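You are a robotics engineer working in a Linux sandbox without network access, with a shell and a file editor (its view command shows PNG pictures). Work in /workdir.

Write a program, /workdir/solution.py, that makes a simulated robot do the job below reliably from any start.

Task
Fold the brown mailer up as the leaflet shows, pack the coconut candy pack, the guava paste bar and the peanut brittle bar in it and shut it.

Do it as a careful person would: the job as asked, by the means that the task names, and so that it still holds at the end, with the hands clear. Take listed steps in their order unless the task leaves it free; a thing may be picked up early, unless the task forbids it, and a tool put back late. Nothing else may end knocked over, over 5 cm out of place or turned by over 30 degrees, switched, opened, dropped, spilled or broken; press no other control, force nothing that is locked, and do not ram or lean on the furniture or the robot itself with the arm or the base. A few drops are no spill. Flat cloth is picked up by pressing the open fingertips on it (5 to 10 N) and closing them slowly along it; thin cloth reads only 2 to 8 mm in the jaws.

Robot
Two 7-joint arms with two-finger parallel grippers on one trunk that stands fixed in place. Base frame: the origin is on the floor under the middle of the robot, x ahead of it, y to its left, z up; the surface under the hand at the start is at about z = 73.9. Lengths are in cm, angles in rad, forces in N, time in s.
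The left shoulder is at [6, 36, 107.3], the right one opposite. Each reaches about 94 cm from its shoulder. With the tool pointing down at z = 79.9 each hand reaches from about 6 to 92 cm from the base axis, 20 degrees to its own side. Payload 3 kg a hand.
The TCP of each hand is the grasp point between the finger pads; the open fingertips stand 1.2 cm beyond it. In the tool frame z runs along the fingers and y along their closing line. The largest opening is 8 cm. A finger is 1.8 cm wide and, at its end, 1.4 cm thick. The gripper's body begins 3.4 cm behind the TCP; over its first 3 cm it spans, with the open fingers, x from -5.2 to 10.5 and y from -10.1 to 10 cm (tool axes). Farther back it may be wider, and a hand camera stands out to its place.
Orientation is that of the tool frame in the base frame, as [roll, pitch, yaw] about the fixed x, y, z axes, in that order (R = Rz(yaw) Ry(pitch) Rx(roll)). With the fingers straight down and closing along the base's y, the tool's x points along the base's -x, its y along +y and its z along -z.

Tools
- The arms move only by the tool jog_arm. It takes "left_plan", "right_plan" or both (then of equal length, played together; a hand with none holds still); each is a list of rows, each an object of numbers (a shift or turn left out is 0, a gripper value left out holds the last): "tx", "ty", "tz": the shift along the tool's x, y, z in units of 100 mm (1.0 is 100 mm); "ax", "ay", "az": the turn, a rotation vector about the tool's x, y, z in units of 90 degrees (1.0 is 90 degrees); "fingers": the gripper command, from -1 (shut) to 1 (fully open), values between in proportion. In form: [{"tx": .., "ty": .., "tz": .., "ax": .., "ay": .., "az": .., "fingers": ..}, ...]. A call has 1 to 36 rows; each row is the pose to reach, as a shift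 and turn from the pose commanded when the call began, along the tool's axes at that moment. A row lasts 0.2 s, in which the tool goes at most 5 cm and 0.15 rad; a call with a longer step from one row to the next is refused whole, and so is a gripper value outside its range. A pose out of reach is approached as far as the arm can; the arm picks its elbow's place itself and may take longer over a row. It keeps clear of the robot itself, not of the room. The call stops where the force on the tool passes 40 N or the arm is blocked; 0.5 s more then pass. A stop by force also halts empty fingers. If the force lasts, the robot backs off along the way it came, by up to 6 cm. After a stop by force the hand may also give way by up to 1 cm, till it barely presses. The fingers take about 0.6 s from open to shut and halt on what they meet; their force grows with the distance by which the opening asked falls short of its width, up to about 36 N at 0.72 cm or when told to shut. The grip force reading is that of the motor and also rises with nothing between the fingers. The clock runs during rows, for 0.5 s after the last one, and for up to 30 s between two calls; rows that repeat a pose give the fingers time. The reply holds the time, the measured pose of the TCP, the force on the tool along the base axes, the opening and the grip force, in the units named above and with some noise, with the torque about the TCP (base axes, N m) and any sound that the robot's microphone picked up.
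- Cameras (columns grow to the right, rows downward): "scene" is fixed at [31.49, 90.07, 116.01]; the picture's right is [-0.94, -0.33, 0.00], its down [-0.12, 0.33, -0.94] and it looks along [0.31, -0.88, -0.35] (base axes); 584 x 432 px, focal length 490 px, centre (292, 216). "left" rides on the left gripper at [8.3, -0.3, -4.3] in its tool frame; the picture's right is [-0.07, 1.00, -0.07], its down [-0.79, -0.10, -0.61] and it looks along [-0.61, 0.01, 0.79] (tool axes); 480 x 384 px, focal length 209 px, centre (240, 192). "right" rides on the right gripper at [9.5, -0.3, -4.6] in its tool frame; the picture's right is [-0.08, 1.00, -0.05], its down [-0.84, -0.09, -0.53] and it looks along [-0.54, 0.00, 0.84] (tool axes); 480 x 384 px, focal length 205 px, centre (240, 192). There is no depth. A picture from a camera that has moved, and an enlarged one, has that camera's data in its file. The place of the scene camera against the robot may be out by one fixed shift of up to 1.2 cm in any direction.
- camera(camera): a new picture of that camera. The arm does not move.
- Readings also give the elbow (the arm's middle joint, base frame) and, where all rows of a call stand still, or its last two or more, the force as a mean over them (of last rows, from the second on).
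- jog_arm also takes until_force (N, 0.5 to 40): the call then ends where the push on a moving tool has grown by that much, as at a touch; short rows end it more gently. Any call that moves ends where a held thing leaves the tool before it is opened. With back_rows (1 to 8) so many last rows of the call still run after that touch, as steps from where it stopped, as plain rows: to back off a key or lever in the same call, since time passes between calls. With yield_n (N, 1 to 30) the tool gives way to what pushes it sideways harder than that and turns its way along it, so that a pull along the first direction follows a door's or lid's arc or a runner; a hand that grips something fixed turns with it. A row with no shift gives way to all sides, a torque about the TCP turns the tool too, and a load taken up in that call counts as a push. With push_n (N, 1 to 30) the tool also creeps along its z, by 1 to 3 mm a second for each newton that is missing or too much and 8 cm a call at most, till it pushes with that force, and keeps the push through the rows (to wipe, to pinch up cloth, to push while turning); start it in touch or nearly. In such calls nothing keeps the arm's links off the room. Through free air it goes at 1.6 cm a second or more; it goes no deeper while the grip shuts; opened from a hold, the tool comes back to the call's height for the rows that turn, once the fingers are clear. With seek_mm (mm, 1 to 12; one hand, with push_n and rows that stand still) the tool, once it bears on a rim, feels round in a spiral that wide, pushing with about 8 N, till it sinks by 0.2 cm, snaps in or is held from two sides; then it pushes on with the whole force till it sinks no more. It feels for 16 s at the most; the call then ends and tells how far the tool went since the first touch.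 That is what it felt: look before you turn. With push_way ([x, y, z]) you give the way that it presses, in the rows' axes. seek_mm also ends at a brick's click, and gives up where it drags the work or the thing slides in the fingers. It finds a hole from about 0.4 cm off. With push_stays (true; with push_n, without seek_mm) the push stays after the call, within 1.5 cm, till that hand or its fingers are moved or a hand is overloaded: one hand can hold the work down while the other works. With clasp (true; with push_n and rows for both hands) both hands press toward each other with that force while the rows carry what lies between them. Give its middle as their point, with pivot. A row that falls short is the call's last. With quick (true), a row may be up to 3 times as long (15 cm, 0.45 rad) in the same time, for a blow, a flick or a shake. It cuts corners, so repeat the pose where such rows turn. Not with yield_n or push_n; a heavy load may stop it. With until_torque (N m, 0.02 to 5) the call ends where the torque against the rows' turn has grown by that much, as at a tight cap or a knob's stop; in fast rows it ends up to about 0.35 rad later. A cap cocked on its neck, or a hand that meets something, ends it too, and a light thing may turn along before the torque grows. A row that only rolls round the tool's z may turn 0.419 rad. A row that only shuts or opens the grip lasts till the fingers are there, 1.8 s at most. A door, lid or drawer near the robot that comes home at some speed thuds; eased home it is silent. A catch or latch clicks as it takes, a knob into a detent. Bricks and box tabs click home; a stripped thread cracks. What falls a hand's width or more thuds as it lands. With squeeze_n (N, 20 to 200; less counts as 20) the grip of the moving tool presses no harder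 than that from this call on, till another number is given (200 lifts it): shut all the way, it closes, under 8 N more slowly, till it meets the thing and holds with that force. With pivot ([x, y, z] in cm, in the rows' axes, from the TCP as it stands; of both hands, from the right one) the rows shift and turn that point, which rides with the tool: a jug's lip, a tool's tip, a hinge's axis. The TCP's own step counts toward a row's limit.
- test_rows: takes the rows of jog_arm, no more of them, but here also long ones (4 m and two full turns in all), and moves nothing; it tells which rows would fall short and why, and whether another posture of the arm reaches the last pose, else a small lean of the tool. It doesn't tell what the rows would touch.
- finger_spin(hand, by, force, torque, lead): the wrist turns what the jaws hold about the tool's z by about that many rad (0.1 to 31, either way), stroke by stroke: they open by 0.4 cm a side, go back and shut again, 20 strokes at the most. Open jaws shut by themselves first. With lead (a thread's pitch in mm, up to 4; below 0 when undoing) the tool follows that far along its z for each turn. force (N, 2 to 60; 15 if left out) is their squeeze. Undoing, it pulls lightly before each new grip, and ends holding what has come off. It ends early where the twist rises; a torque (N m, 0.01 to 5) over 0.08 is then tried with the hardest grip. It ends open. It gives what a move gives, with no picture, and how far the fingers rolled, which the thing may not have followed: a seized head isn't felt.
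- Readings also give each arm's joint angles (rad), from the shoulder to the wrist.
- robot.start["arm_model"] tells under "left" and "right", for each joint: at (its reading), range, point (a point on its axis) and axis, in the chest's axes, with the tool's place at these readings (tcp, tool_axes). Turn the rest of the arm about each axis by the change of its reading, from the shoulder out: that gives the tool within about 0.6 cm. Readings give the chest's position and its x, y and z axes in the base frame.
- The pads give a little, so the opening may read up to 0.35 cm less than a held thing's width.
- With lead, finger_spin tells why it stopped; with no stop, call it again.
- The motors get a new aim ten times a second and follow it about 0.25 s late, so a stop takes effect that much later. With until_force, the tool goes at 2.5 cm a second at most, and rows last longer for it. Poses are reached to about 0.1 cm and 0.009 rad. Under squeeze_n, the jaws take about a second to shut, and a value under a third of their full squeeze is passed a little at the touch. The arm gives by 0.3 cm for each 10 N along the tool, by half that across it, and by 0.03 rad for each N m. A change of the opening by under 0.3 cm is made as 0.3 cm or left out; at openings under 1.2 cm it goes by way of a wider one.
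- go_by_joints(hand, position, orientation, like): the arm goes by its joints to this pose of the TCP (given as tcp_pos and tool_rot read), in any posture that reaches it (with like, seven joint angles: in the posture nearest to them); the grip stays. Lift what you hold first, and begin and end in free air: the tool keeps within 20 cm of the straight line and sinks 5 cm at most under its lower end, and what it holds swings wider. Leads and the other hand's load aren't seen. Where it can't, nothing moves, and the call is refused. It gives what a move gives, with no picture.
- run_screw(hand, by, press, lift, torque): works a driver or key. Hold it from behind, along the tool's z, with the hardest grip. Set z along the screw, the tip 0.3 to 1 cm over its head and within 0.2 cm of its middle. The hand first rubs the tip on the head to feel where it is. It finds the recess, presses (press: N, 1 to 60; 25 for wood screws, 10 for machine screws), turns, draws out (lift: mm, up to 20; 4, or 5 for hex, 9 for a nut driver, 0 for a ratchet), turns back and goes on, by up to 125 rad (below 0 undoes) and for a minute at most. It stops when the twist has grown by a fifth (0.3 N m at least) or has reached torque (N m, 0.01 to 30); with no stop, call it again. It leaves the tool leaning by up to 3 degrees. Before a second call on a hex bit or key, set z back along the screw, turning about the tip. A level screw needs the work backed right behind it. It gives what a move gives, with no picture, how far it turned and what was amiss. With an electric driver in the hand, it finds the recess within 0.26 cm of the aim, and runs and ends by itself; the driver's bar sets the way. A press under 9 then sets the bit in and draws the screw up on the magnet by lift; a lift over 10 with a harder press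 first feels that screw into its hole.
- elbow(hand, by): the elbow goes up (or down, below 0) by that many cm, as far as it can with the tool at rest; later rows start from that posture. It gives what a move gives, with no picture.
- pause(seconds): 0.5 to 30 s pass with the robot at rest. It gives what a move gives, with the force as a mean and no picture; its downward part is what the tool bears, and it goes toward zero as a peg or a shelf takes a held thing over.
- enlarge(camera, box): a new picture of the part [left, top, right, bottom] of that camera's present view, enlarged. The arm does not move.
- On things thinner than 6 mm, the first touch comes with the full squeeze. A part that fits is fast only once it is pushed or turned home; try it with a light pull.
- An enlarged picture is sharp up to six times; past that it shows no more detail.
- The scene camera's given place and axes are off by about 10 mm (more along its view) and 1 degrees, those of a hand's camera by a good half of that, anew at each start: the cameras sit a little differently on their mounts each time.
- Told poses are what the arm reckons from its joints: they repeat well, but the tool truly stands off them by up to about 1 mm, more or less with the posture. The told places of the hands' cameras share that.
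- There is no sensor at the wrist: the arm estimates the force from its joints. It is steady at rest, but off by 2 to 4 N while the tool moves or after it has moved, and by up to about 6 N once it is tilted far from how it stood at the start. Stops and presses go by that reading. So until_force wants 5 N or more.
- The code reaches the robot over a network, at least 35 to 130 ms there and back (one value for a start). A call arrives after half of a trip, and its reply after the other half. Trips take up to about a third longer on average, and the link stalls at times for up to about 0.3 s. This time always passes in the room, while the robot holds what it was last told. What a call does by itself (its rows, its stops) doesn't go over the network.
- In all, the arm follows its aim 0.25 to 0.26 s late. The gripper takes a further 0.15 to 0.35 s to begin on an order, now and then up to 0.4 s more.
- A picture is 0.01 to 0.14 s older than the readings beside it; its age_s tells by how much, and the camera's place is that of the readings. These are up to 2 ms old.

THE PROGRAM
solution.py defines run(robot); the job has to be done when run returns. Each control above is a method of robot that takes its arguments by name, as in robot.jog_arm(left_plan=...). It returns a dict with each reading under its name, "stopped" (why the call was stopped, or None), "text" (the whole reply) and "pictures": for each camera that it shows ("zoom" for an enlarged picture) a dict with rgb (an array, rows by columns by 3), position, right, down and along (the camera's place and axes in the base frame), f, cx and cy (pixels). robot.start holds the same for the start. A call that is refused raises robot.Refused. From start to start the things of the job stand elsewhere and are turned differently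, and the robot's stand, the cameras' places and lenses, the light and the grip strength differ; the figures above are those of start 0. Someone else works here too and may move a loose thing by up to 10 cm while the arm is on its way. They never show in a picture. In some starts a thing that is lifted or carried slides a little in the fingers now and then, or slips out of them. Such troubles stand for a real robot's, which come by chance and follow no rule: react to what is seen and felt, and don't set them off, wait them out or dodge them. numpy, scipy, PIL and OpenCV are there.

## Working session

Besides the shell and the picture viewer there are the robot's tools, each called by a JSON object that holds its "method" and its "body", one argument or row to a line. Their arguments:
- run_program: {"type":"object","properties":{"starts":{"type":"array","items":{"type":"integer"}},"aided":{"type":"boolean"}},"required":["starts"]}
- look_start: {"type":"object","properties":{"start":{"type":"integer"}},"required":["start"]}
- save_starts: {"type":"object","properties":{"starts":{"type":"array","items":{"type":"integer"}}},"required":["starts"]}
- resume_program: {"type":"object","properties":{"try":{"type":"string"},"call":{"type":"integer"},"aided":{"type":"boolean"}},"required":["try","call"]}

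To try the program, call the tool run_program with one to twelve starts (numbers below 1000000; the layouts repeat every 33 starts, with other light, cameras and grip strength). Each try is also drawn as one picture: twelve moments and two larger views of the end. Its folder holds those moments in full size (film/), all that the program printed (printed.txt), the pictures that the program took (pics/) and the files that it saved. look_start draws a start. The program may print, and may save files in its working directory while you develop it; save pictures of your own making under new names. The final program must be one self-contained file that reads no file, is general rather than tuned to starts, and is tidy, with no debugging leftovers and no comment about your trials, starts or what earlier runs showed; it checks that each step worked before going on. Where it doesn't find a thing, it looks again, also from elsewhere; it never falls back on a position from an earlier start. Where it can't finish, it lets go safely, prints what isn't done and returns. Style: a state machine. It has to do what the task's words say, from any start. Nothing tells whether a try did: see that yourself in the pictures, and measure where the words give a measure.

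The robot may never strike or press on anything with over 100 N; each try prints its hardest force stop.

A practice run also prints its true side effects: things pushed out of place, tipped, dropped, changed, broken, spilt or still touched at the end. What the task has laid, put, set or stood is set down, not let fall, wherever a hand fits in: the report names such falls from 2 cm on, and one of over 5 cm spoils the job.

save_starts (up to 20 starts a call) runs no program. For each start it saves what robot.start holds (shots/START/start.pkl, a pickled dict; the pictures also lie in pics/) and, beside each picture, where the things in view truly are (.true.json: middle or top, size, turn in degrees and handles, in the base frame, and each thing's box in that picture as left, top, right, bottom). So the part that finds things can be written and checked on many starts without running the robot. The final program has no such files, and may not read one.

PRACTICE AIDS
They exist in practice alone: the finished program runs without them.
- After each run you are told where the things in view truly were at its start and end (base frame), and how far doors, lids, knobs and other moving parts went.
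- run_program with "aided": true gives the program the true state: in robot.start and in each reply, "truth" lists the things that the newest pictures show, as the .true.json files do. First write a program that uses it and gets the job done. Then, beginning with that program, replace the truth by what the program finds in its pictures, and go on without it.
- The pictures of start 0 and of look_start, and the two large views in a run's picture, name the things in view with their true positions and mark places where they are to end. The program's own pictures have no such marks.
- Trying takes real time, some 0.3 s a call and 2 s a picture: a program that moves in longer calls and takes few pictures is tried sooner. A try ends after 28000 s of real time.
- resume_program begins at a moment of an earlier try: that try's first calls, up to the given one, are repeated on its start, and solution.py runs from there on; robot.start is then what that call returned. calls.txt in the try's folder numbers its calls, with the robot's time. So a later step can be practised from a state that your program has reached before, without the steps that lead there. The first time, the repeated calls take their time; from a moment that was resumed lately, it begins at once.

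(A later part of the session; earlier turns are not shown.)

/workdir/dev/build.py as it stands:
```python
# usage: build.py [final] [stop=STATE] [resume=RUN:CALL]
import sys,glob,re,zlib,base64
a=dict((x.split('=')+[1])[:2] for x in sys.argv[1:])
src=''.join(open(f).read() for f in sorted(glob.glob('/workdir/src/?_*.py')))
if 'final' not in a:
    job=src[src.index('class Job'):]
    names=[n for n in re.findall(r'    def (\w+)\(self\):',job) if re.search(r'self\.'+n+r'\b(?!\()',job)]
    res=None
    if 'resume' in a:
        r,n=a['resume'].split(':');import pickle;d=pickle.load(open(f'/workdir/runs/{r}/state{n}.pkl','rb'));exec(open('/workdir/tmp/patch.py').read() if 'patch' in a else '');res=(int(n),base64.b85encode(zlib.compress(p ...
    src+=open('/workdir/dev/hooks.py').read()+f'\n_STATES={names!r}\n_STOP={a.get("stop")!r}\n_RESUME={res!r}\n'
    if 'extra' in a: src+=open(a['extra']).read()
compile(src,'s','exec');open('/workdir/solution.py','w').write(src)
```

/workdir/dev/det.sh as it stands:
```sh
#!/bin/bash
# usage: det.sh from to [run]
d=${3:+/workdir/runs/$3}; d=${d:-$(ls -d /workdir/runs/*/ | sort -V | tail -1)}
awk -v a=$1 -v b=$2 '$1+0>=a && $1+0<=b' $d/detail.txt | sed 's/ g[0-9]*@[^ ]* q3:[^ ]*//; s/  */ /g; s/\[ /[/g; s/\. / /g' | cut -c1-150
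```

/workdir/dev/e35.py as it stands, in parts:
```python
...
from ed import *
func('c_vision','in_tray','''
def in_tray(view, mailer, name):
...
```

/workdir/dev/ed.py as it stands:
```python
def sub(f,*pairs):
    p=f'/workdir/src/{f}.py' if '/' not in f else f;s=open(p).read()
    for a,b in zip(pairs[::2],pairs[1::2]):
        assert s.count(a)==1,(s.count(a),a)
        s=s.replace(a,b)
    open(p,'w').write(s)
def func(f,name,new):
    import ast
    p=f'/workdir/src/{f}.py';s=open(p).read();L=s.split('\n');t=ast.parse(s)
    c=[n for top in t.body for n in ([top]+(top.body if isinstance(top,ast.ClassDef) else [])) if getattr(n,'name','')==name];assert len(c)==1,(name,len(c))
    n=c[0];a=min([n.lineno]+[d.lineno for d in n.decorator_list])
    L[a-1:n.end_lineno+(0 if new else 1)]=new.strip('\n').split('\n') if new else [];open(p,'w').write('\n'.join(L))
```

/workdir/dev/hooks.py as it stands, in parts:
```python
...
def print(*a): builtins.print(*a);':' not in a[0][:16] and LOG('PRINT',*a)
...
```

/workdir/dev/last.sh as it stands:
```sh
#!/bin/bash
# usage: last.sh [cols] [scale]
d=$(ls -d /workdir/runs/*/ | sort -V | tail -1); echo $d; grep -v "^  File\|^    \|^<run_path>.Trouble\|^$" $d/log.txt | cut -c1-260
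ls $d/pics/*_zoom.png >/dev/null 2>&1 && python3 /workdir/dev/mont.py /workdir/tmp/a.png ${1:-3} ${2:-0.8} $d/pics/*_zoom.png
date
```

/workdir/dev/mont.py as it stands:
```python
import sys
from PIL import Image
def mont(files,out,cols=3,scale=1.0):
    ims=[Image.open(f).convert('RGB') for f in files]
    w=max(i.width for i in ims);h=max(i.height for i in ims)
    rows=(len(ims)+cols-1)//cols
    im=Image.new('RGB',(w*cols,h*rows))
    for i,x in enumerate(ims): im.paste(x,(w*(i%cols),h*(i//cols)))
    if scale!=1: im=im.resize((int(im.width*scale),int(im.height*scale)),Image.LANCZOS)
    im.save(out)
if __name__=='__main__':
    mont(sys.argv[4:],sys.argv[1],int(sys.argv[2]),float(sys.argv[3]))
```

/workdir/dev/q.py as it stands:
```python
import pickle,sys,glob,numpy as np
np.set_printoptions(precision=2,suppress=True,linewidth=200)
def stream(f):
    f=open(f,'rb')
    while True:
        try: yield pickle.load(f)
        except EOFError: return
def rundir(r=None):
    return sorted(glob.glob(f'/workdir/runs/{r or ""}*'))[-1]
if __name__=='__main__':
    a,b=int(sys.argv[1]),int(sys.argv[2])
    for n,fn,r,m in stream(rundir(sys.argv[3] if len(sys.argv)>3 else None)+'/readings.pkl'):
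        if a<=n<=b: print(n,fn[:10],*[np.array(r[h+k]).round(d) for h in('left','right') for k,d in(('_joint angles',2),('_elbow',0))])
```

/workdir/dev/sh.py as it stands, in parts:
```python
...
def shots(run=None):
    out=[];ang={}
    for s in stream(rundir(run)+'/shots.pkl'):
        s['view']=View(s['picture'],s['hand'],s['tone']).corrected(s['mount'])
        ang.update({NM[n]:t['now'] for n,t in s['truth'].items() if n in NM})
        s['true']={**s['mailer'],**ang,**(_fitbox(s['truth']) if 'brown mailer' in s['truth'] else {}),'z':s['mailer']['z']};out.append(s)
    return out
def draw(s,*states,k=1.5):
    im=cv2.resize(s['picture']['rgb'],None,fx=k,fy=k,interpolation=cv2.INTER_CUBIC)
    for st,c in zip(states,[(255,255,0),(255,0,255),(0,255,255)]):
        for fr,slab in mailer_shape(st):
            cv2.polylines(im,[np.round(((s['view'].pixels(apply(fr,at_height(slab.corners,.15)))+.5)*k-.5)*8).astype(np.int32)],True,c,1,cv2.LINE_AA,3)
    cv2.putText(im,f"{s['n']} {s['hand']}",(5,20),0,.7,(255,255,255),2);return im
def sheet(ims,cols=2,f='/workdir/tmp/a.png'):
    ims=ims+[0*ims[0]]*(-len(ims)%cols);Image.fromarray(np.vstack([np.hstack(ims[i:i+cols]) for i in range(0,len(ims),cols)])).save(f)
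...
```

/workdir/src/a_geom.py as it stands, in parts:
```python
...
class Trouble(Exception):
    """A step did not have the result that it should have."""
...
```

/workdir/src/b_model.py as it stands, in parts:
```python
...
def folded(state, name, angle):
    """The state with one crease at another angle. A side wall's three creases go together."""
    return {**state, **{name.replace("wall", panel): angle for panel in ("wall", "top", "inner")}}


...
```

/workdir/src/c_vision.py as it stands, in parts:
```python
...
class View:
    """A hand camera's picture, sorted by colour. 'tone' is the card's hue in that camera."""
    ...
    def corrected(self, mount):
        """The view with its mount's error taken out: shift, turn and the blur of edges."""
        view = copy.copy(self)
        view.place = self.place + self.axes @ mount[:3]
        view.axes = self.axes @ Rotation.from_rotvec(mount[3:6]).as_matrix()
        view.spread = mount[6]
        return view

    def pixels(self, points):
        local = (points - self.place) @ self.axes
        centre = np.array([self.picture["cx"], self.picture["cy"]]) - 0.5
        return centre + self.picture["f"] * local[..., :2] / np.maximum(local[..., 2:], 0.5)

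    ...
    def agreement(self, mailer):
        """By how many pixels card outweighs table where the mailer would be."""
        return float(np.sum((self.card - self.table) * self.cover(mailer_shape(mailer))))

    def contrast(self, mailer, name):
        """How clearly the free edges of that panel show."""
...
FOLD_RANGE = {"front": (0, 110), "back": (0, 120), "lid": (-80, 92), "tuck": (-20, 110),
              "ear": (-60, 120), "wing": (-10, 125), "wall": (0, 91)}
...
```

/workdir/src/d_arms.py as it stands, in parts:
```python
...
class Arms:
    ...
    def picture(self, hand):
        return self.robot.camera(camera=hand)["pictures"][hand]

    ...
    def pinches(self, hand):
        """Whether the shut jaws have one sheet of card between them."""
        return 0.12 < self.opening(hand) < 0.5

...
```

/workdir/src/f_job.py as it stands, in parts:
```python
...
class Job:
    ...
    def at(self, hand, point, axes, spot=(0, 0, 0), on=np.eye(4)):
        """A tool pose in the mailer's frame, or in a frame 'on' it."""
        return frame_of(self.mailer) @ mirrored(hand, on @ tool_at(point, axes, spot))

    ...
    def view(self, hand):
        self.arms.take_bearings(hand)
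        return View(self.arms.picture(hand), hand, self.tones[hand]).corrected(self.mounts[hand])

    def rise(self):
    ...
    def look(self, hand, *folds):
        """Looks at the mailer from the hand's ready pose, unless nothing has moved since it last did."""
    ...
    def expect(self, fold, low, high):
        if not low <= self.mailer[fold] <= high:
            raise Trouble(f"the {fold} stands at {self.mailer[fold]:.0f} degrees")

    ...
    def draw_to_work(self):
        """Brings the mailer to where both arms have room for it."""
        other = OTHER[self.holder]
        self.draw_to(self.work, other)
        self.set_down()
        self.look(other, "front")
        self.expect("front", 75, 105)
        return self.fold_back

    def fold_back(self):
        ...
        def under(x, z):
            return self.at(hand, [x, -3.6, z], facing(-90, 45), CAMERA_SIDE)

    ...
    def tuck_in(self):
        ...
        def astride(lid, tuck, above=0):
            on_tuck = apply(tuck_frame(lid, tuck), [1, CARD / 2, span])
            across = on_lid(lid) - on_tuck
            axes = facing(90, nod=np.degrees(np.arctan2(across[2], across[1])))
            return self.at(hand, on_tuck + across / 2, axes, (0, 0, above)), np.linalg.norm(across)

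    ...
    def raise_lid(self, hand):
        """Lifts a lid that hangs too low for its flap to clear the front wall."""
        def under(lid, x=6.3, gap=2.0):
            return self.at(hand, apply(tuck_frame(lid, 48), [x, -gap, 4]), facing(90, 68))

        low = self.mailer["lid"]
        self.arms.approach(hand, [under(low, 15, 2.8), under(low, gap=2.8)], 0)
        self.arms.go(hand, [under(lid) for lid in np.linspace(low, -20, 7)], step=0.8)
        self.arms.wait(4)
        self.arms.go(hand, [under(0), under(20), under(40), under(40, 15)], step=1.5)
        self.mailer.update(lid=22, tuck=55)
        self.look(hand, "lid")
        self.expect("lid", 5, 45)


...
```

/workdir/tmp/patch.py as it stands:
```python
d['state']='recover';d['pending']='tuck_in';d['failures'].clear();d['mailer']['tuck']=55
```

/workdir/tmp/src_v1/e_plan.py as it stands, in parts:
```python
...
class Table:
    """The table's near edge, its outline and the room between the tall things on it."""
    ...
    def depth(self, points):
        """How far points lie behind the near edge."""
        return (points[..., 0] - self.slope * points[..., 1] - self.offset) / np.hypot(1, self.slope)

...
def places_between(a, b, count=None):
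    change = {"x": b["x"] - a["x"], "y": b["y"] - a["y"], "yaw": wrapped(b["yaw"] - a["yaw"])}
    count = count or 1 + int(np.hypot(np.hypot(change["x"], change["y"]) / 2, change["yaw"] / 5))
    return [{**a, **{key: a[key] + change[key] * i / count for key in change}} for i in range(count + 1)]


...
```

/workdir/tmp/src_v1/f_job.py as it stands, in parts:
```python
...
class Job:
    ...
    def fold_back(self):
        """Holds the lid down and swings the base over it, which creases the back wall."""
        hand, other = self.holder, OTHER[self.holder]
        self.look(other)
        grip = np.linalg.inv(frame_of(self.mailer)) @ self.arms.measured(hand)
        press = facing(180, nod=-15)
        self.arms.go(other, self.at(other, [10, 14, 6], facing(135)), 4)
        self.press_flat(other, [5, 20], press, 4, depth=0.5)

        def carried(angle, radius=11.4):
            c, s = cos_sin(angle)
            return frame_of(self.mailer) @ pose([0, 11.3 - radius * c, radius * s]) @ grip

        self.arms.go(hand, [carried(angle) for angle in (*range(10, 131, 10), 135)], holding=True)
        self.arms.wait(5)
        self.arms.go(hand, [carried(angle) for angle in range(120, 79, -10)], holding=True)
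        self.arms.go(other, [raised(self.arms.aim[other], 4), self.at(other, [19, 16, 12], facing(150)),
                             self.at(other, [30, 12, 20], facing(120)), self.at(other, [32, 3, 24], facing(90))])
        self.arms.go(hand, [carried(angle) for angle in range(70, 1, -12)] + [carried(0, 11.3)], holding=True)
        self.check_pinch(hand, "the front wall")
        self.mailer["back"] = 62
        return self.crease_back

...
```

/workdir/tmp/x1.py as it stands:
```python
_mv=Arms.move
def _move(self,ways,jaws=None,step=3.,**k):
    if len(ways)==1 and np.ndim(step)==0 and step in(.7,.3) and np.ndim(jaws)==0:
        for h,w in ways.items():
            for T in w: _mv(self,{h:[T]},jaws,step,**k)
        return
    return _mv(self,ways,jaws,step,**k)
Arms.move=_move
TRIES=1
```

{"method": "resume_program", "body": {
  "try": "089_start6",
  "call": 382,
  "aided": true
}}

```text
start 6: the program ran to its end; ended at 789 s after 25 calls; force stops 0; side effects: none; picture: runs/091_start6/film.png
truly, at the start (base frame, cm): brown mailer middle [41.4, -2.8, 74.3], turned -110.0 degrees; coconut candy pack middle [46.5, 42.3, 75.0]; brown mailer inside top [41.8, -3.0, 74.5], turned -110.0 degrees; guava paste bar middle [44.9, -30.5, 75.0], turned -99.0 degrees; peanut brittle bar middle [66.4, -28.1, 75.0], turned 175.0 degrees; brown mailer right lid wing middle [54.8, -20.0, 74.3], turned to 0.0 degrees (shut 90.0, open 0.0); brown mailer left wall top middle [47.5, 13.8, 74.3], turned to 0.0 degrees (shut 90.0, open 0.0); brown mailer left inner wall middle [48.9, 17.5, 74.3], turned to 0.0 degrees (shut 90.0, open 0.0); brown mailer right back ear middle [45.9, -17.3, 74.3], turned to 0.0 degrees (shut 90.0, open 0.0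); brown mailer left outer wall middle [46.1, 9.9, 74.3], turned to -0.0 degrees (shut 90.0, open 0.0); brown mailer left back ear middle [54.2, 5.2, 74.3], turned to 0.0 degrees (shut 90.0, open 0.0); brown mailer right inner wall middle [33.9, -23.2, 74.3], turned to 0.0 degrees (shut 90.0, open 0.0); brown mailer right wall top middle [35.3, -19.4, 74.3], turned to 0.0 degrees (shut 90.0, open 0.0); brown mailer left front ear middle [36.9, 11.7, 74.3], turned to -0.0 degrees (shut 90.0, open 0.0); brown mailer left lid wing middle [62.8, 1.5, 74.3], turned to 0.0 degrees (shut 90.0, open 0.0); brown mailer right outer wall middle [36.7, -15.6, 74.3], turned to -0.0 degrees (shut 90.0, open 0.0)
truly, at the end (base frame, cm): brown mailer middle [39.4, -3.7, 74.3], turned -91.0 degrees; coconut candy pack middle [39.5, -1.8, 75.3]; guava paste bar middle [39.8, -4.7, 77.0], turned -91.0 degrees; peanut brittle bar middle [39.4, -4.7, 78.7], turned -91.0 degrees; brown mailer left lid wing middle [42.6, 4.7, 87.3], turned to 96.7 degrees (shut 90.0, open 0.0); brown mailer left wall top middle [39.5, 5.9, 81.8], turned to 87.1 degrees (shut 90.0, open 0.0); brown mailer tuck flap middle [42.8, -3.7, 95.0], turned to 50.3 degrees (shut 90.0, open 0.0); brown mailer left outer wall middle [39.5, 6.2, 78.1], turned to 89.6 degrees (shut 90.0, open 0.0); brown mailer right lid wing middle [42.4, -12.3, 87.3], turned to 92.7 degrees (shut 90.0, open 0.0); brown mailer left inner wall middle [39.5, 5.5, 78.2], turned to 92.3 degrees (shut 90.0, open 0.0); brown mailer lid middle [45.3, -3.7, 87.3], turned to -0.7 degrees (shut 90.0, open 0.0); brown mailer left back ear middle [42.7, 5.8, 78.0], turned to 89.5 degrees (shut 90.0, open 0.0); brown mailer right wall top middle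 [39.3, -13.2, 81.8], turned to 88.7 degrees (shut 90.0, open 0.0); brown mailer front wall middle [33.8, -3.6, 78.0], turned to 90.6 degrees (shut 90.0, open 0.0); brown mailer back wall middle [45.1, -3.7, 78.1], turned to 89.4 degrees (shut 90.0, open 0.0); brown mailer right outer wall middle [39.3, -13.5, 78.1], turned to 89.6 degrees (shut 90.0, open 0.0)
truly, parts that move: brown mailer right lid wing turns from 90 (shut) to 0 (open) degrees: 0 at the start, 0 to 93 on the way, 92.7 at the end; brown mailer left wall top turns from 90 (shut) to 0 (open) degrees: 0 at the start, 0 to 88 on the way, 87.1 at the end; brown mailer left inner wall turns from 90 (shut) to 0 (open) degrees: 0 at the start, 0 to 92.3 on the way, 92.3 at the end; brown mailer right back ear turns from 90 (shut) to 0 (open) degrees: 0 at the start, 0 to 89.5 on the way, 89.5 at the end; brown mailer left outer wall turns from 90 (shut) to 0 (open) degrees: -0 at the start, -0 to 90.3 on the way, 89.6 at the end; brown mailer left back ear turns from 90 (shut) to 0 (open) degrees: 0 at the start, 0 to 90 on the way, 89.5 at the end; brown mailer right inner wall turns from 90 (shut) to 0 (open) degrees: 0 at the start, 0 to 90.8 on the way, 90.8 at the end; brown mailer right wall top turns from 90 (shut) to 0 (open) degrees: 0 at the start, 0 to 88.7 on the way, 88.7 at the end
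tuck_in: the lid stands at -1 degrees
Not done: lid.
```

```bash
cd /workdir && bash dev/last.sh && bash dev/det.sh 396 440 | sed 's/ [lr]F\[[^]]*\]//' | cut -c1-120
```

```text
/workdir/runs/091_start6/
recover #382 t0   
tuck_in #387 t747 BW=91 FW=91 LLW=97 LOW=90 LWT=87 lid=54 RBE=90 RIW=91 RLW=93 ROW=90 RWT=89 TF=50 [-0.17 0.26 -0.1 -0.8] 
   fit#389l 145 0.79 [-0.17 0.26 -0.1 -0.8] -> [-0.05 0.15 -0.1 -0.1] lid=55 |  
   fit#397r 144 0.80 [0.01 0.13 -0.1 0.3] -> [-0.03 0.17 -0.1 -0.1] lid=53 | LIW=92 LLW=99 lid=52 
   fit#403r 139 0.81 [-0.07 0.27 -0.1 0.5] -> [-0.09 0.09 -0.1 0.3] lid=-1 | BW=89 LBE=90 LLW=97 lid=-1 
   TROUBLE 403 tuck_in>raise_lid>expect the lid stands at -1 degrees 
give_up #403 t781  [-0.09 0.09 -0.1 0.3] {'tuck_in': 16, 'look': 15, 'raise_lid': 15}
work [ 38  -4 -90] [ 34.95  -3.5  -90.  ] right
END #407 t789 real82  
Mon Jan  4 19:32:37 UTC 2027
396 look R[17.9 -2.9 20.9]F[1 0 -1]w8.0 [0.01 0.13 -0.1 0.3]
398 raise_lid R[6.3 -6.6 10.7]F[-2 -2 1]w0.0 LIW=92 [-0.03 0.17 -0.1 -0.1]
399 raise_lid R[6.4 5.8 20.6]F[-1 -3 0]w0.0 BW=89 LLW=97 lid=-16 TF=40 [-0.05 0.21 0.0 0.2]
400 raise_lid rF[-2 -3 0] [-0.07 0.27 -0.1 0.5]
401 raise_lid R[15 -5.5 14.3]F[-3 -3 1]w0.0 lid=-1 TF=50 [-0.07 0.27 -0.1 0.5]
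402 look R[18.1 -3 21 ]F[-4 -2 -2]w8.0 [-0.07 0.27 -0.1 0.5]
404 let_go L[-9.1 -2.9 8.5]F[0 -2 0]w2.99 LBE=90 [-0.09 0.09 -0.1 0.3]
405 withdraw L[-14 -3 21.2]F[0 0 0]w2.99 [-0.09 0.09 -0.1 0.3]
406 let_go R[18.1 -3.3 21 ]F[-3 -2 -1]w8.0 [-0.09 0.09 -0.1 0.3]
407 withdraw R[18 -3.3 27 ]F[-1 -2 -2]w8.0 [-0.09 0.09 -0.1 0.3]
```

```bash
cd /workdir && python3 - <<'EOF'
import sys;sys.path.insert(0,'dev')
from ed import *
sub('f_job','np.linspace(low, -20, 7)','np.linspace(low, 3, 6)','[under(0), under(20), under(40), under(40, 15)]','[under(20), under(40), under(40, 15)]','self.expect("lid", 5, 45)','self.expect("lid", 0, 45)')
EOF
python3 dev/build.py resume=089_start6:382 patch extra=tmp/x1.py
```

```text
(no output)
```

{"method": "resume_program", "body": {
  "try": "089_start6",
  "call": 382,
  "aided": true
}}

```text
start 6: the program ran to its end; ended at 814 s after 42 calls; force stops 0; side effects: none; picture: runs/092_start6/film.png
truly, at the start (base frame, cm): brown mailer middle [41.4, -2.8, 74.3], turned -110.0 degrees; coconut candy pack middle [46.5, 42.3, 75.0]; brown mailer inside top [41.8, -3.0, 74.5], turned -110.0 degrees; guava paste bar middle [44.9, -30.5, 75.0], turned -99.0 degrees; peanut brittle bar middle [66.4, -28.1, 75.0], turned 175.0 degrees; brown mailer right lid wing middle [54.8, -20.0, 74.3], turned to 0.0 degrees (shut 90.0, open 0.0); brown mailer left wall top middle [47.5, 13.8, 74.3], turned to 0.0 degrees (shut 90.0, open 0.0); brown mailer left inner wall middle [48.9, 17.5, 74.3], turned to 0.0 degrees (shut 90.0, open 0.0); brown mailer right back ear middle [45.9, -17.3, 74.3], turned to 0.0 degrees (shut 90.0, open 0.0); brown mailer left outer wall middle [46.1, 9.9, 74.3], turned to -0.0 degrees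 (shut 90.0, open 0.0); brown mailer left back ear middle [54.2, 5.2, 74.3], turned to 0.0 degrees (shut 90.0, open 0.0); brown mailer right inner wall middle [33.9, -23.2, 74.3], turned to 0.0 degrees (shut 90.0, open 0.0); brown mailer right wall top middle [35.3, -19.4, 74.3], turned to 0.0 degrees (shut 90.0, open 0.0); brown mailer left front ear middle [36.9, 11.7, 74.3], turned to -0.0 degrees (shut 90.0, open 0.0); brown mailer left lid wing middle [62.8, 1.5, 74.3], turned to 0.0 degrees (shut 90.0, open 0.0); brown mailer right outer wall middle [36.7, -15.6, 74.3], turned to -0.0 degrees (shut 90.0, open 0.0)
truly, at the end (base frame, cm): brown mailer middle [39.4, -3.6, 74.3], turned -91.0 degrees; coconut candy pack middle [39.5, -1.8, 75.3]; guava paste bar middle [39.7, -4.6, 77.0], turned -91.0 degrees; peanut brittle bar middle [39.4, -4.7, 78.7], turned -92.0 degrees; brown mailer right wall top middle [39.2, -13.2, 81.8], turned to 88.7 degrees (shut 90.0, open 0.0); brown mailer right lid wing middle [39.3, -12.2, 78.9], turned to 92.7 degrees (shut 90.0, open 0.0); brown mailer right outer wall middle [39.2, -13.5, 78.1], turned to 89.6 degrees (shut 90.0, open 0.0); brown mailer lid middle [39.4, -3.6, 81.7], turned to 90.1 degrees (shut 90.0, open 0.0); brown mailer left wall top middle [39.6, 5.9, 81.8], turned to 87.2 degrees (shut 90.0, open 0.0); brown mailer tuck flap middle [34.0, -3.5, 78.2], turned to 89.6 degrees (shut 90.0, open 0.0); brown mailer front wall middle [33.7, -3.5, 78.0], turned to 89.3 degrees (shut 90.0, open 0.0); brown mailer left outer wall middle [39.6, 6.2, 78.1], turned to 89.6 degrees (shut 90.0, open 0.0); brown mailer left lid wing middle [39.7, 4.7, 78.9], turned to 96.8 degrees (shut 90.0, open 0.0); brown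 mailer left inner wall middle [39.5, 5.5, 78.2], turned to 92.2 degrees (shut 90.0, open 0.0); brown mailer back wall middle [45.0, -3.7, 78.1], turned to 91.0 degrees (shut 90.0, open 0.0)
truly, parts that move: brown mailer right lid wing turns from 90 (shut) to 0 (open) degrees: 0 at the start, 0 to 92.9 on the way, 92.7 at the end; brown mailer left wall top turns from 90 (shut) to 0 (open) degrees: 0 at the start, 0 to 87.7 on the way, 87.2 at the end; brown mailer left inner wall turns from 90 (shut) to 0 (open) degrees: 0 at the start, 0 to 92.3 on the way, 92.2 at the end; brown mailer right back ear turns from 90 (shut) to 0 (open) degrees: 0 at the start, 0 to 0 on the way, 0 at the end; brown mailer left outer wall turns from 90 (shut) to 0 (open) degrees: -0 at the start, -0 to 90.3 on the way, 89.6 at the end; brown mailer left back ear turns from 90 (shut) to 0 (open) degrees: 0 at the start, 0 to 0 on the way, 0 at the end; brown mailer right inner wall turns from 90 (shut) to 0 (open) degrees: 0 at the start, 0 to 90.8 on the way, 90.8 at the end; brown mailer right wall top turns from 90 (shut) to 0 (open) degrees: 0 at the start, 0 to 88.7 on the way, 88.7 at the end
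The mailer is packed and shut.
```

```bash
cd /workdir && bash dev/last.sh | tail -7 && bash dev/det.sh 399 440 | sed 's/ [lr]F\[[^]]*\]//' | cut -c1-120
```

```text
   fit#397r 158 0.83 [-0.01 0.16 -0.1 -0.1] -> [0.12 0.22 -0.1 -0.3] lid=53 | BW=91 lid=52 
   fit#403r 136 0.80 [0.09 0.24 -0.1 -0.2] -> [-0.03 0.15 -0.1 0.1] lid=21 | BW=90 lid=22 
   fit#423r 181 0.92 [-0.03 0.17 -0.1 0.3] -> [-0.20 0.21 -0.1 0.5] lid=90 tuck=90 | BW=91 FW=89 lid=90 TF=90 
PRINT The mailer is packed and shut.
work [ 38  -4 -90] [ 34.95  -3.5  -90.  ] right
END #424 t814 real129  {'tuck_in': 16, 'look': 16, 'raise_lid': 15}
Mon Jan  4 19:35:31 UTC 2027
399 raise_lid R[6.3 0.8 19.6]F[-1 -3 -1]w0.0 BW=89 lid=5 TF=41 [0.12 0.22 0.0 -0.3 t1]
400 raise_lid rF[-2 -3 0] [0.09 0.24 0.0 -0.2 t1]
401 raise_lid R[15 -5.5 14.2]F[-3 -3 -1]w0.0 lid=22 TF=50 [0.09 0.24 -0.1 -0.2]
402 look R[18 -2.9 21 ]F[-1 -2 -2]w8.0 [0.09 0.24 -0.1 -0.2]
404 tuck_in R[1 0.4 16.3]F[-3 -1 -1]w8.0 lid=24 TF=54 [-0.03 0.15 -0.1 0.1]
405 tuck_in R[1 -0.5 15.3]F[-2 -1 -1]w6.99 LLW=97 lid=33 TF=63 [-0.03 0.15 -0.1 0.1]
406 tuck_in R[0.9 -0.8 14.4]F[-1 -2 2]w6.41 lid=37 TF=75 [-0.03 0.17 -0.1 0.3]
407 tuck_in R[0.9 -0.9 13.7]F[-1 -3 1]w5.74 lid=41 TF=91 [-0.03 0.17 -0.1 0.3]
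408 tuck_in R[0.9 -1 12.8]F[-2 -2 1]w5.16 lid=46 TF=103 [-0.03 0.17 -0.1 0.3]
409 tuck_in R[0.9 -1.2 12.2]F[1 -4 1]w4.7 lid=51 TF=112 [-0.03 0.17 -0.1 0.3]
410 tuck_in R[0.9 -1.6 11.6]F[-1 -5 2]w4.7 lid=55 [-0.03 0.17 -0.1 0.3]
411 tuck_in R[0.9 -1.9 11 ]F[0 -4 2]w4.7 lid=60 [-0.03 0.17 -0.1 0.3]
412 tuck_in R[0.9 -2.2 10.5]F[0 -4 2]w4.7 LLW=99 lid=63 TF=109 [-0.03 0.17 -0.1 0.3]
413 tuck_in R[0.9 -2.4 10 ]F[1 -4 3]w4.7 LLW=101 lid=66 [-0.03 0.17 -0.1 0.3]
414 tuck_in R[0.9 -3 9.8]F[-1 -1 -1]w5.8 lid=65 TF=105 [-0.03 0.17 -0.1 0.3]
415 tuck_in L[-28 -3 23.9]F[0 0 0]w1.48 FW=90 LLW=97 [-0.03 0.17 -0.1 0.3]
416 tuck_in R[0.9 -3.6 9.6]F[1 1 2]w6.61 BW=90 lid=67 [-0.03 0.17 -0.1 0.3]
417 tuck_in R[0.9 -4.1 8.7]F[-1 0 3]w6.61 lid=76 TF=101 [-0.03 0.17 -0.1 0.3]
418 tuck_in R[0.8 -4.3 7.9]F[-2 -2 3]w6.58 lid=84 TF=95 [-0.03 0.17 -0.1 0.3]
419 tuck_in R[0.8 -4.3 7.2]F[-2 -2 3]w6.58 lid=90 TF=90 [-0.03 0.17 -0.1 0.3]
420 tuck_in rF[-2 -2 3] [-0.03 0.17 -0.1 0.3]
421 tuck_in R[1 -4.3 17.1]F[0 -1 -1]w6.58 [-0.03 0.17 -0.1 0.3]
422 look R[18 -3.1 21 ]F[-1 -2 0]w8.0 [-0.03 0.17 -0.1 0.3]
424 rise L[-28.2 -3 30.5]F[-1 -1 -2]w1.48 R[17.7 -2.9 30.6]F[-1 -2 -2]w8.0 [-0.20 0.21 -0.1 0.5]
```

```bash
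cd /workdir && python3 - <<'EOF'
import sys;sys.path.insert(0,'dev')
from ed import *
sub('f_job','self.at(hand, on_tuck + across / 2, axes','self.at(hand, on_tuck + across / 2 + 0.18 * Y, axes')
EOF
python3 dev/build.py; cp -r src tmp/src_v2
```

```text
(no output)
```

{"method": "run_program", "body": {
  "starts": [1],
  "aided": true
}}

```text
start 1: the program ran to its end; ended at 139 s after 85 calls; force stops 0; side effects: none; picture: runs/093_start1/film.png
truly, at the start (base frame, cm): brown mailer middle [59.9, -7.8, 73.9], turned 5.0 degrees; coconut candy pack middle [68.8, -39.0, 74.6]; brown mailer inside top [59.9, -7.4, 74.1], turned 5.0 degrees; guava paste bar middle [40.4, 30.0, 74.6], turned -162.0 degrees; peanut brittle bar middle [44.9, -47.0, 74.6], turned -93.0 degrees; brown mailer back wall middle [59.0, 1.6, 73.9], turned to -0.0 degrees (shut 90.0, open 0.0); brown mailer lid middle [58.2, 10.8, 73.9], turned to -0.0 degrees (shut 90.0, open 0.0); brown mailer left back ear middle [47.1, 0.4, 73.9], turned to 0.0 degrees (shut 90.0, open 0.0); brown mailer right back ear middle [71.0, 2.6, 73.9], turned to 0.0 degrees (shut 90.0, open 0.0); brown mailer left lid wing middle [46.8, 9.7, 73.9], turned to 0.0 degrees (shut 90.0, open 0.0); brown mailer right lid wing middle [69.7, 11.8, 73.9], turned to 0.0 degrees (shut 90.0, open 0.0); brown mailer tuck flap middle [57.4, 19.6, 73.9], turned to -0.0 degrees (shut 90.0, open 0.0); brown mailer left outer wall middle [46.4, -9.0, 73.9], turned to -0.0 degrees (shut 90.0, open 0.0); brown mailer right outer wall middle [73.4, -6.5, 73.9], turned to -0.0 degrees (shut 90.0, open 0.0); brown mailer left front ear middle [48.8, -18.1, 73.9], turned to -0.0 degrees (shut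 90.0, open 0.0); brown mailer left wall top middle [42.3, -9.4, 73.9], turned to 0.0 degrees (shut 90.0, open 0.0)
truly, at the end (base frame, cm): brown mailer middle [46.5, -2.2, 73.9], turned -93.0 degrees; coconut candy pack middle [68.8, -39.0, 74.6]; brown mailer inside top [46.9, -2.3, 74.1], turned -93.0 degrees; guava paste bar middle [40.4, 30.0, 74.6], turned -162.0 degrees; peanut brittle bar middle [44.9, -47.0, 74.6], turned -93.0 degrees; brown mailer left front ear middle [39.2, 10.2, 76.8], turned to 0.0 degrees (shut 90.0, open 0.0); brown mailer front wall middle [38.5, -1.8, 76.8], turned to 51.8 degrees (shut 90.0, open 0.0); brown mailer left outer wall middle [47.2, 11.3, 73.9], turned to 0.0 degrees (shut 90.0, open 0.0); brown mailer left wall top middle [47.4, 15.4, 73.9], turned to -0.0 degrees (shut 90.0, open 0.0); brown mailer right front ear middle [38.0, -13.8, 76.8], turned to 0.2 degrees (shut 90.0, open 0.0); brown mailer left inner wall middle [47.6, 19.4, 73.9], turned to -0.0 degrees (shut 90.0, open 0.0); brown mailer left back ear middle [56.4, 9.3, 74.0], turned to 1.3 degrees (shut 90.0, open 0.0); brown mailer right wall top middle [45.6, -19.9, 73.9], turned to -0.0 degrees (shut 90.0, open 0.0); brown mailer right inner wall middle [45.4, -23.9, 73.9], turned to -0.0 degrees (shut 90.0, open 0.0); brown mailer back wall middle [55.9, -2.7, 73.9], turned to -0.0 degrees (shut 90.0, open 0.0); brown mailer right outer wall middle [45.8, -15.8, 73.9], turned to 0.0 degrees (shut 90.0, open 0.0)
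truly, parts that move: brown mailer back wall turns from 90 (shut) to 0 (open) degrees: -0 at the start, -0.1 to 0.4 on the way, -0 at the end; brown mailer lid turns from 90 (shut) to 0 (open) degrees: -0 at the start, -0 to -0 on the way, 0 at the end; brown mailer left back ear turns from 90 (shut) to 0 (open) degrees: 0 at the start, 0 to 1.4 on the way, 1.3 at the end; brown mailer right back ear turns from 90 (shut) to 0 (open) degrees: 0 at the start, 0 to 0 on the way, 0 at the end; brown mailer left lid wing turns from 90 (shut) to 0 (open) degrees: 0 at the start, 0 to 1.3 on the way, 1.2 at the end; brown mailer right lid wing turns from 90 (shut) to 0 (open) degrees: 0 at the start, 0 to 0 on the way, 0 at the end; brown mailer tuck flap turns from 90 (shut) to 0 (open) degrees: -0 at the start, -0 to -0 on the way, -0 at the end; brown mailer left outer wall turns from 90 (shut) to 0 (open) degrees: -0 at the start, -0 to 1.3 on the way, 0 at the end
draw_to_work: the front stands at 10 degrees
draw_to_work: the front stands at 10 degrees
draw_to_work: the front stands at 11 degrees
draw_to_work: the front stands at 12 degrees
Not done: back wall, left ears, right ears, left wall, right wall, coconut candy pack, guava paste bar, peanut brittle bar, left wing, right wing, lid.
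```

```bash
cd /workdir && bash dev/last.sh | cut -c1-190
```

```text
/workdir/runs/093_start1/
survey #0 t0   
   fit#10l 1085 0.87 [-0.08 0.21 -0.2 -1.0] -> [0.10 -0.04 -0.1 -0.2] |  off0.03,0.007
feel_table #10 t13  [0.10 -0.04 -0.1 -0.2] 
   fit#24l 1086 0.86 [0.10 -0.02 -0.0 -0.0] -> [0.09 -0.02 -0.0 -0.0] |  off0.12,0.000
plan_slide #24 t42  [0.09 -0.02 -0.0 -0.0] 
   fit#28l 340 0.77 [-0.08 0.21 -0.0 -1.0] -> [0.12 -0.02 -0.0 -0.2] |  
slide_blank #28 t47  [0.12 -0.02 -0.0 -0.2] 
   fit#31l 106 0.50 [0.12 0.01 -0.0 0.0] -> [0.07 0.01 -0.0 0.2] |  
lift_front #36 t69  [0.00 -0.17 -0.0 1.0] 
   fit#40l 368 0.78 [0.00 -0.18 -0.0 1.0] -> [-0.01 0.02 -0.0 0.0] |  
draw_to_work #47 t92 FW=86 LOW=1 [-0.41 0.70 0.2 -0.4 t1] {'press_flat': 15}
   fit#52r 146 0.62 [-0.60 0.66 -0.0 -0.2] -> [-0.00 0.06 -0.0 -0.1] front=10 | FW=87 LBE=1 
   TROUBLE 52 draw_to_work>expect the front stands at 10 degrees 
recover #52 t97  [-0.00 0.06 -0.0 -0.1] {'set_down': 17}
draw_to_work #56 t103 FW=88 LLW=1 [0.00 -0.18 -0.0 0.1] 
   fit#61r 146 0.62 [-0.14 -0.14 -0.0 0.5] -> [0.00 0.02 -0.0 0.1] front=10 |  
   TROUBLE 61 draw_to_work>expect the front stands at 10 degrees 
recover #61 t108  [0.00 0.02 -0.0 0.1] {'set_down': 19}
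draw_to_work #65 t114  [0.04 -0.04 -0.0 0.0] {'recover': 14}
   fit#70r 146 0.63 [0.00 -0.16 -0.0 0.4] -> [0.02 0.08 -0.0 0.0] front=11 |  
   TROUBLE 70 draw_to_work>expect the front stands at 11 degrees 
recover #70 t118  [0.02 0.08 -0.0 0.0] {'set_down': 20}
draw_to_work #74 t125  [0.05 0.07 -0.0 0.0] 
   fit#79r 145 0.62 [0.10 -0.09 -0.0 -0.3] -> [0.01 0.06 -0.0 -0.1] front=12 | FW=90 
   TROUBLE 79 draw_to_work>expect the front stands at 12 degrees 
give_up #79 t129  [0.01 0.06 -0.0 -0.1] {'set_down': 21}
work [ 44  -2 -90] [ 45.68  -1.5  -90.  ] left
END #85 t139 real198 FW=52 LOW=0 
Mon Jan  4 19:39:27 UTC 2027
```

```bash
cd /workdir && cat > dev/tv6.py <<'EOF'
# usage: tv6.py RUN n fold : score curves + picture
import sys;sys.path.insert(0,'dev')
from sh import *
np.set_printoptions(precision=2,suppress=True,linewidth=220)
s=[s for s in shots(sys.argv[1]) if s['n']==int(sys.argv[2])][0];f=sys.argv[3];v=s['view']
A=np.arange(*FOLD_RANGE[f.split()[-1]],10);print(A)
for m in (s['mailer'],s['true']):
    a=np.array([v.agreement(folded(m,f,x))/3000 for x in A]);print(a-a.max());print(np.array([v.contrast(folded(m,f,x),f) for x in A]))
sheet([draw(s,s['true'],k=1.4)],1)
EOF
python3 dev/tv6.py 093 61 front
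```

```text
[  0  10  20  30  40  50  60  70  80  90 100]
[-0.07  0.   -0.07 -0.27 -0.56 -0.99 -1.42 -1.99 -1.57 -1.3  -1.3 ]
[0.   0.02 0.03 0.04 0.07 0.07 0.08 0.19 0.12 0.16 0.11]
[-0.05  0.   -0.05 -0.25 -0.56 -1.   -1.41 -2.   -1.65 -1.31 -1.31]
[0.   0.02 0.03 0.04 0.06 0.07 0.09 0.19 0.12 0.19 0.11]
```

View /workdir/tmp/a.png

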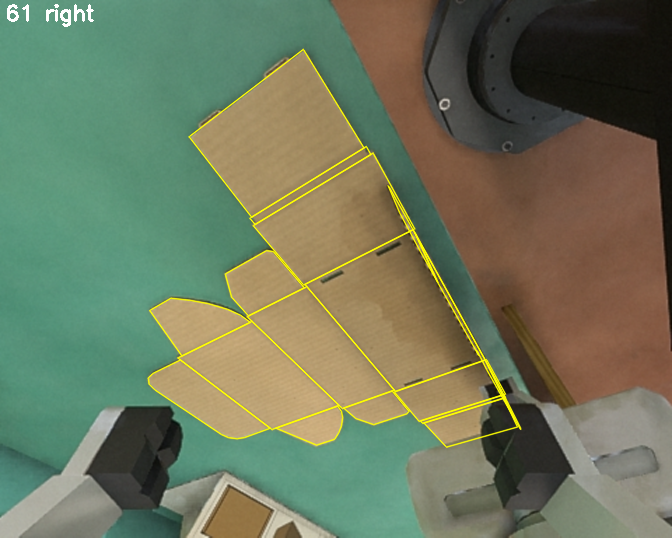

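```bash
cd /workdir && python3 - <<'EOF'
import sys;sys.path.insert(0,'dev')
from ed import *
sub('c_vision','''    def pixels(self, points):
''','''    def ignore_floor(self, table):
        """The floor before the table may have the card's colour."""
        rows, columns = np.indices(self.card.shape)
        rays = np.dstack([columns - self.picture["cx"], rows - self.picture["cy"],
                          np.full(rows.shape, self.picture["f"])]) @ self.axes.T
        hits = self.place + rays * (table.z - self.place[2]) / np.minimum(rays[..., 2:], -1)
        self.card = self.card * (table.depth(hits) > 0)

    def pixels(self, points):
''')
sub('f_job','''        return View(self.arms.picture(hand), hand, self.tones[hand]).corrected(self.mounts[hand])
''','''        view = View(self.arms.picture(hand), hand, self.tones[hand]).corrected(self.mounts[hand])
        view.ignore_floor(self.table)
        return view
''',
'''        self.look(other, "front")
        self.expect("front", 75, 105)
        return self.fold_back
''','''        self.look(other)
        if not self.arms.pinches(self.holder) or len(places_between(self.mailer, self.work)) > 2:
            raise Trouble("the mailer has not come along")
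        return self.fold_back
''')
sub('/workdir/dev/sh.py',"corrected(s['mount'])\n","corrected(s['mount']);s['view'].ignore_floor(tb)\n","    out=[];ang={}\n","    out=[];ang={};tb=Table.__new__(Table);tb.__dict__.update([d for d in (pickle.load(open(f,'rb'))['table'] for f in glob.glob(rundir(run)+'/state*.pkl')) if d][-1])\n")
EOF
python3 dev/tv6.py 093 61 front | head -2; python3 dev/build.py resume=093_start1:47
```

```text
[  0  10  20  30  40  50  60  70  80  90 100]
[-0.87 -0.86 -0.86 -0.86 -0.86 -0.84 -0.82 -0.79 -0.28 -0.    0.  ]
```

{"method": "resume_program", "body": {
  "try": "093_start1",
  "call": 47,
  "aided": true
}}

```text
start 1: the program ran to its end; ended at 153 s after 30 calls; force stops 0; side effects: sweets box right inner is still touched; picture: runs/094_start1/film.png
truly, at the start (base frame, cm): brown mailer middle [59.9, -7.8, 73.9], turned 5.0 degrees; coconut candy pack middle [68.8, -39.0, 74.6]; brown mailer inside top [59.9, -7.4, 74.1], turned 5.0 degrees; guava paste bar middle [40.4, 30.0, 74.6], turned -162.0 degrees; peanut brittle bar middle [44.9, -47.0, 74.6], turned -93.0 degrees; brown mailer back wall middle [59.0, 1.6, 73.9], turned to -0.0 degrees (shut 90.0, open 0.0); brown mailer lid middle [58.2, 10.8, 73.9], turned to -0.0 degrees (shut 90.0, open 0.0); brown mailer left back ear middle [47.1, 0.4, 73.9], turned to 0.0 degrees (shut 90.0, open 0.0); brown mailer right back ear middle [71.0, 2.6, 73.9], turned to 0.0 degrees (shut 90.0, open 0.0); brown mailer left lid wing middle [46.8, 9.7, 73.9], turned to 0.0 degrees (shut 90.0, open 0.0); brown mailer right lid wing middle [69.7, 11.8, 73.9], turned to 0.0 degrees (shut 90.0, open 0.0); brown mailer tuck flap middle [57.4, 19.6, 73.9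], turned to -0.0 degrees (shut 90.0, open 0.0); brown mailer left outer wall middle [46.4, -9.0, 73.9], turned to -0.0 degrees (shut 90.0, open 0.0); brown mailer right outer wall middle [73.4, -6.5, 73.9], turned to -0.0 degrees (shut 90.0, open 0.0); brown mailer left front ear middle [48.8, -18.1, 73.9], turned to -0.0 degrees (shut 90.0, open 0.0); brown mailer left wall top middle [42.3, -9.4, 73.9], turned to 0.0 degrees (shut 90.0, open 0.0)
truly, at the end (base frame, cm): brown mailer middle [45.1, -1.6, 73.9], turned -89.0 degrees; coconut candy pack middle [68.8, -39.0, 74.6]; brown mailer inside top [45.5, -1.6, 74.1], turned -89.0 degrees; guava paste bar middle [40.4, 30.0, 74.6], turned -162.0 degrees; brown mailer right inner wall middle [45.5, -23.3, 73.9], turned to 0.2 degrees (shut 90.0, open 0.0); brown mailer right wall top middle [45.4, -19.3, 73.9], turned to 0.1 degrees (shut 90.0, open 0.0); brown mailer right outer wall middle [45.3, -15.2, 73.9], turned to -0.3 degrees (shut 90.0, open 0.0); brown mailer right front ear middle [37.3, -13.7, 76.7], turned to 0.2 degrees (shut 90.0, open 0.0); brown mailer tuck flap middle [69.7, -1.2, 84.8], turned to 0.4 degrees (shut 90.0, open 0.0); brown mailer right back ear middle [54.1, -13.4, 75.7], turned to 0.0 degrees (shut 90.0, open 0.0); brown mailer right lid wing middle [62.2, -12.8, 80.4], turned to 0.0 degrees (shut 90.0, open 0.0); brown mailer lid middle [62.1, -1.3, 80.4], turned to 0.2 degrees (shut 90.0, open 0.0); brown mailer left lid wing middle [61.8, 10.2, 80.4], turned to 1.2 degrees (shut 90.0, open 0.0); brown mailer front wall middle [37.0, -1.7, 76.7], turned to 48.2 degrees (shut 90.0, open 0.0); brown mailer back wall middle [54.0, -1.4, 75.8], turned to 29.6 degrees (shut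 90.0, open 0.0); brown mailer left back ear middle [53.7, 10.6, 75.8], turned to 1.3 degrees (shut 90.0, open 0.0)
truly, parts that move: brown mailer back wall turns from 90 (shut) to 0 (open) degrees: -0 at the start, -0.1 to 82.4 on the way, 29.6 at the end; brown mailer lid turns from 90 (shut) to 0 (open) degrees: -0 at the start, -0 to 5.2 on the way, 0.2 at the end; brown mailer left back ear turns from 90 (shut) to 0 (open) degrees: 0 at the start, 0 to 1.3 on the way, 1.3 at the end; brown mailer right back ear turns from 90 (shut) to 0 (open) degrees: 0 at the start, 0 to 0 on the way, 0 at the end; brown mailer left lid wing turns from 90 (shut) to 0 (open) degrees: 0 at the start, 0 to 1.3 on the way, 1.2 at the end; brown mailer right lid wing turns from 90 (shut) to 0 (open) degrees: 0 at the start, 0 to 0.1 on the way, 0 at the end; brown mailer tuck flap turns from 90 (shut) to 0 (open) degrees: -0 at the start, -0 to 0.4 on the way, 0.4 at the end; brown mailer left outer wall turns from 90 (shut) to 0 (open) degrees: -0 at the start, -0 to 1.3 on the way, 0.4 at the end
fold_back: left hand out of reach, approached as far as the arm can
crease_back: left hand out of reach, approached as far as the arm can
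recover: left hand out of reach, approached as far as the arm can
recover: left hand out of reach, approached as far as the arm can
recover: left hand out of reach, approached as far as the arm can
recover: left hand out of reach, approached as far as the arm can
give_up: left hand out of reach, approached as far as the arm can
Not done: back wall, left ears, right ears, left wall, right wall, coconut candy pack, guava paste bar, peanut brittle bar, left wing, right wing, lid.
```

```bash
cd /workdir && bash dev/last.sh | cut -c1-190
```

```text
/workdir/runs/094_start1/
draw_to_work #47 t0   
   fit#52r 223 0.82 [-0.53 0.56 0.1 -0.2] -> [0.03 0.02 0.1 0.1] | FW=87 LBE=1 
fold_back #52 t96  [0.03 0.02 0.1 0.1] {'set_down': 17}
   ! 55 fold_back {'left hand out of reach, approached as far as the arm can': 'row 10 (row 10: the arm would meet the other arm; short by 2.2 cm and 0.0 rad)'}
   TROUBLE 55 fold_back>go>move left hand out of reach, approached as far as the arm can BW=82 FW=11 LLW=1
recover #55 t106  [-0.18 5.31 5.6 -0.6 t82] {'press_flat': 19}
fold_back #59 t123 BW=30 FW=86 [0.19 0.68 -0.0 1.0] {'recover': 19}
   fit#61r 188 0.71 [0.18 0.67 -0.0 0.9] -> [-0.02 -0.00 -0.0 -0.0] back=30 |  
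crease_back #61 t124  [-0.02 -0.00 -0.0 -0.0] {'look': 18}
   ! 67 crease_back {'left hand out of reach, approached as far as the arm can': 'row 18 (row 18: the arm is stretched; short by 3.0 cm and 0.07 rad)'}
   TROUBLE 67 crease_back>go>move left hand out of reach, approached as far as the arm can FW=48
recover #67 t142  [-0.04 -0.08 -0.0 0.2] {'crease_back': 21, 'press_flat': 20, 'let_go': 20}
   ! 69 withdraw {'left hand out of reach, approached as far as the arm can': 'row 2 (row 2: the arm is stretched; short by 0.7 cm and 0.0 rad)'}
   TROUBLE 69 recover>withdraw>go>move left hand out of reach, approached as far as the arm can 
recover #69 t144  [-0.04 -0.08 -0.0 0.2] {'let_go': 20, 'withdraw': 21}
   ! 71 withdraw {'left hand out of reach, approached as far as the arm can': 'row 3 (row 3: the arm is stretched; short by 0.8 cm and 0.0 rad)'}
   TROUBLE 71 recover>withdraw>go>move left hand out of reach, approached as far as the arm can 
recover #71 t146  [-0.04 -0.08 -0.0 0.2] {'let_go': 20, 'withdraw': 20}
   ! 73 withdraw {'left hand out of reach, approached as far as the arm can': 'row 2 (row 2: the arm is stretched; short by 0.8 cm and 0.0 rad)'}
   TROUBLE 73 recover>withdraw>go>move left hand out of reach, approached as far as the arm can 
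recover #73 t149  [-0.04 -0.08 -0.0 0.2] {'let_go': 20, 'withdraw': 20}
   ! 75 withdraw {'left hand out of reach, approached as far as the arm can': 'row 2 (row 2: the arm is stretched; short by 0.7 cm and 0.0 rad)'}
   TROUBLE 75 recover>withdraw>go>move left hand out of reach, approached as far as the arm can 
give_up #75 t151  [-0.04 -0.08 -0.0 0.2] {'let_go': 20, 'withdraw': 21}
   ! 77 withdraw {'left hand out of reach, approached as far as the arm can': 'row 2 (row 2: the arm is stretched; short by 0.9 cm and 0.0 rad)'}
   TROUBLE 77 give_up>withdraw>go>move left hand out of reach, approached as far as the arm can 
work [ 44  -2 -90] [ 45.68  -1.5  -90.  ] left
END #77 t153 real122  {'let_go': 20, 'withdraw': 21}
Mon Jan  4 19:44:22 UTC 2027
```

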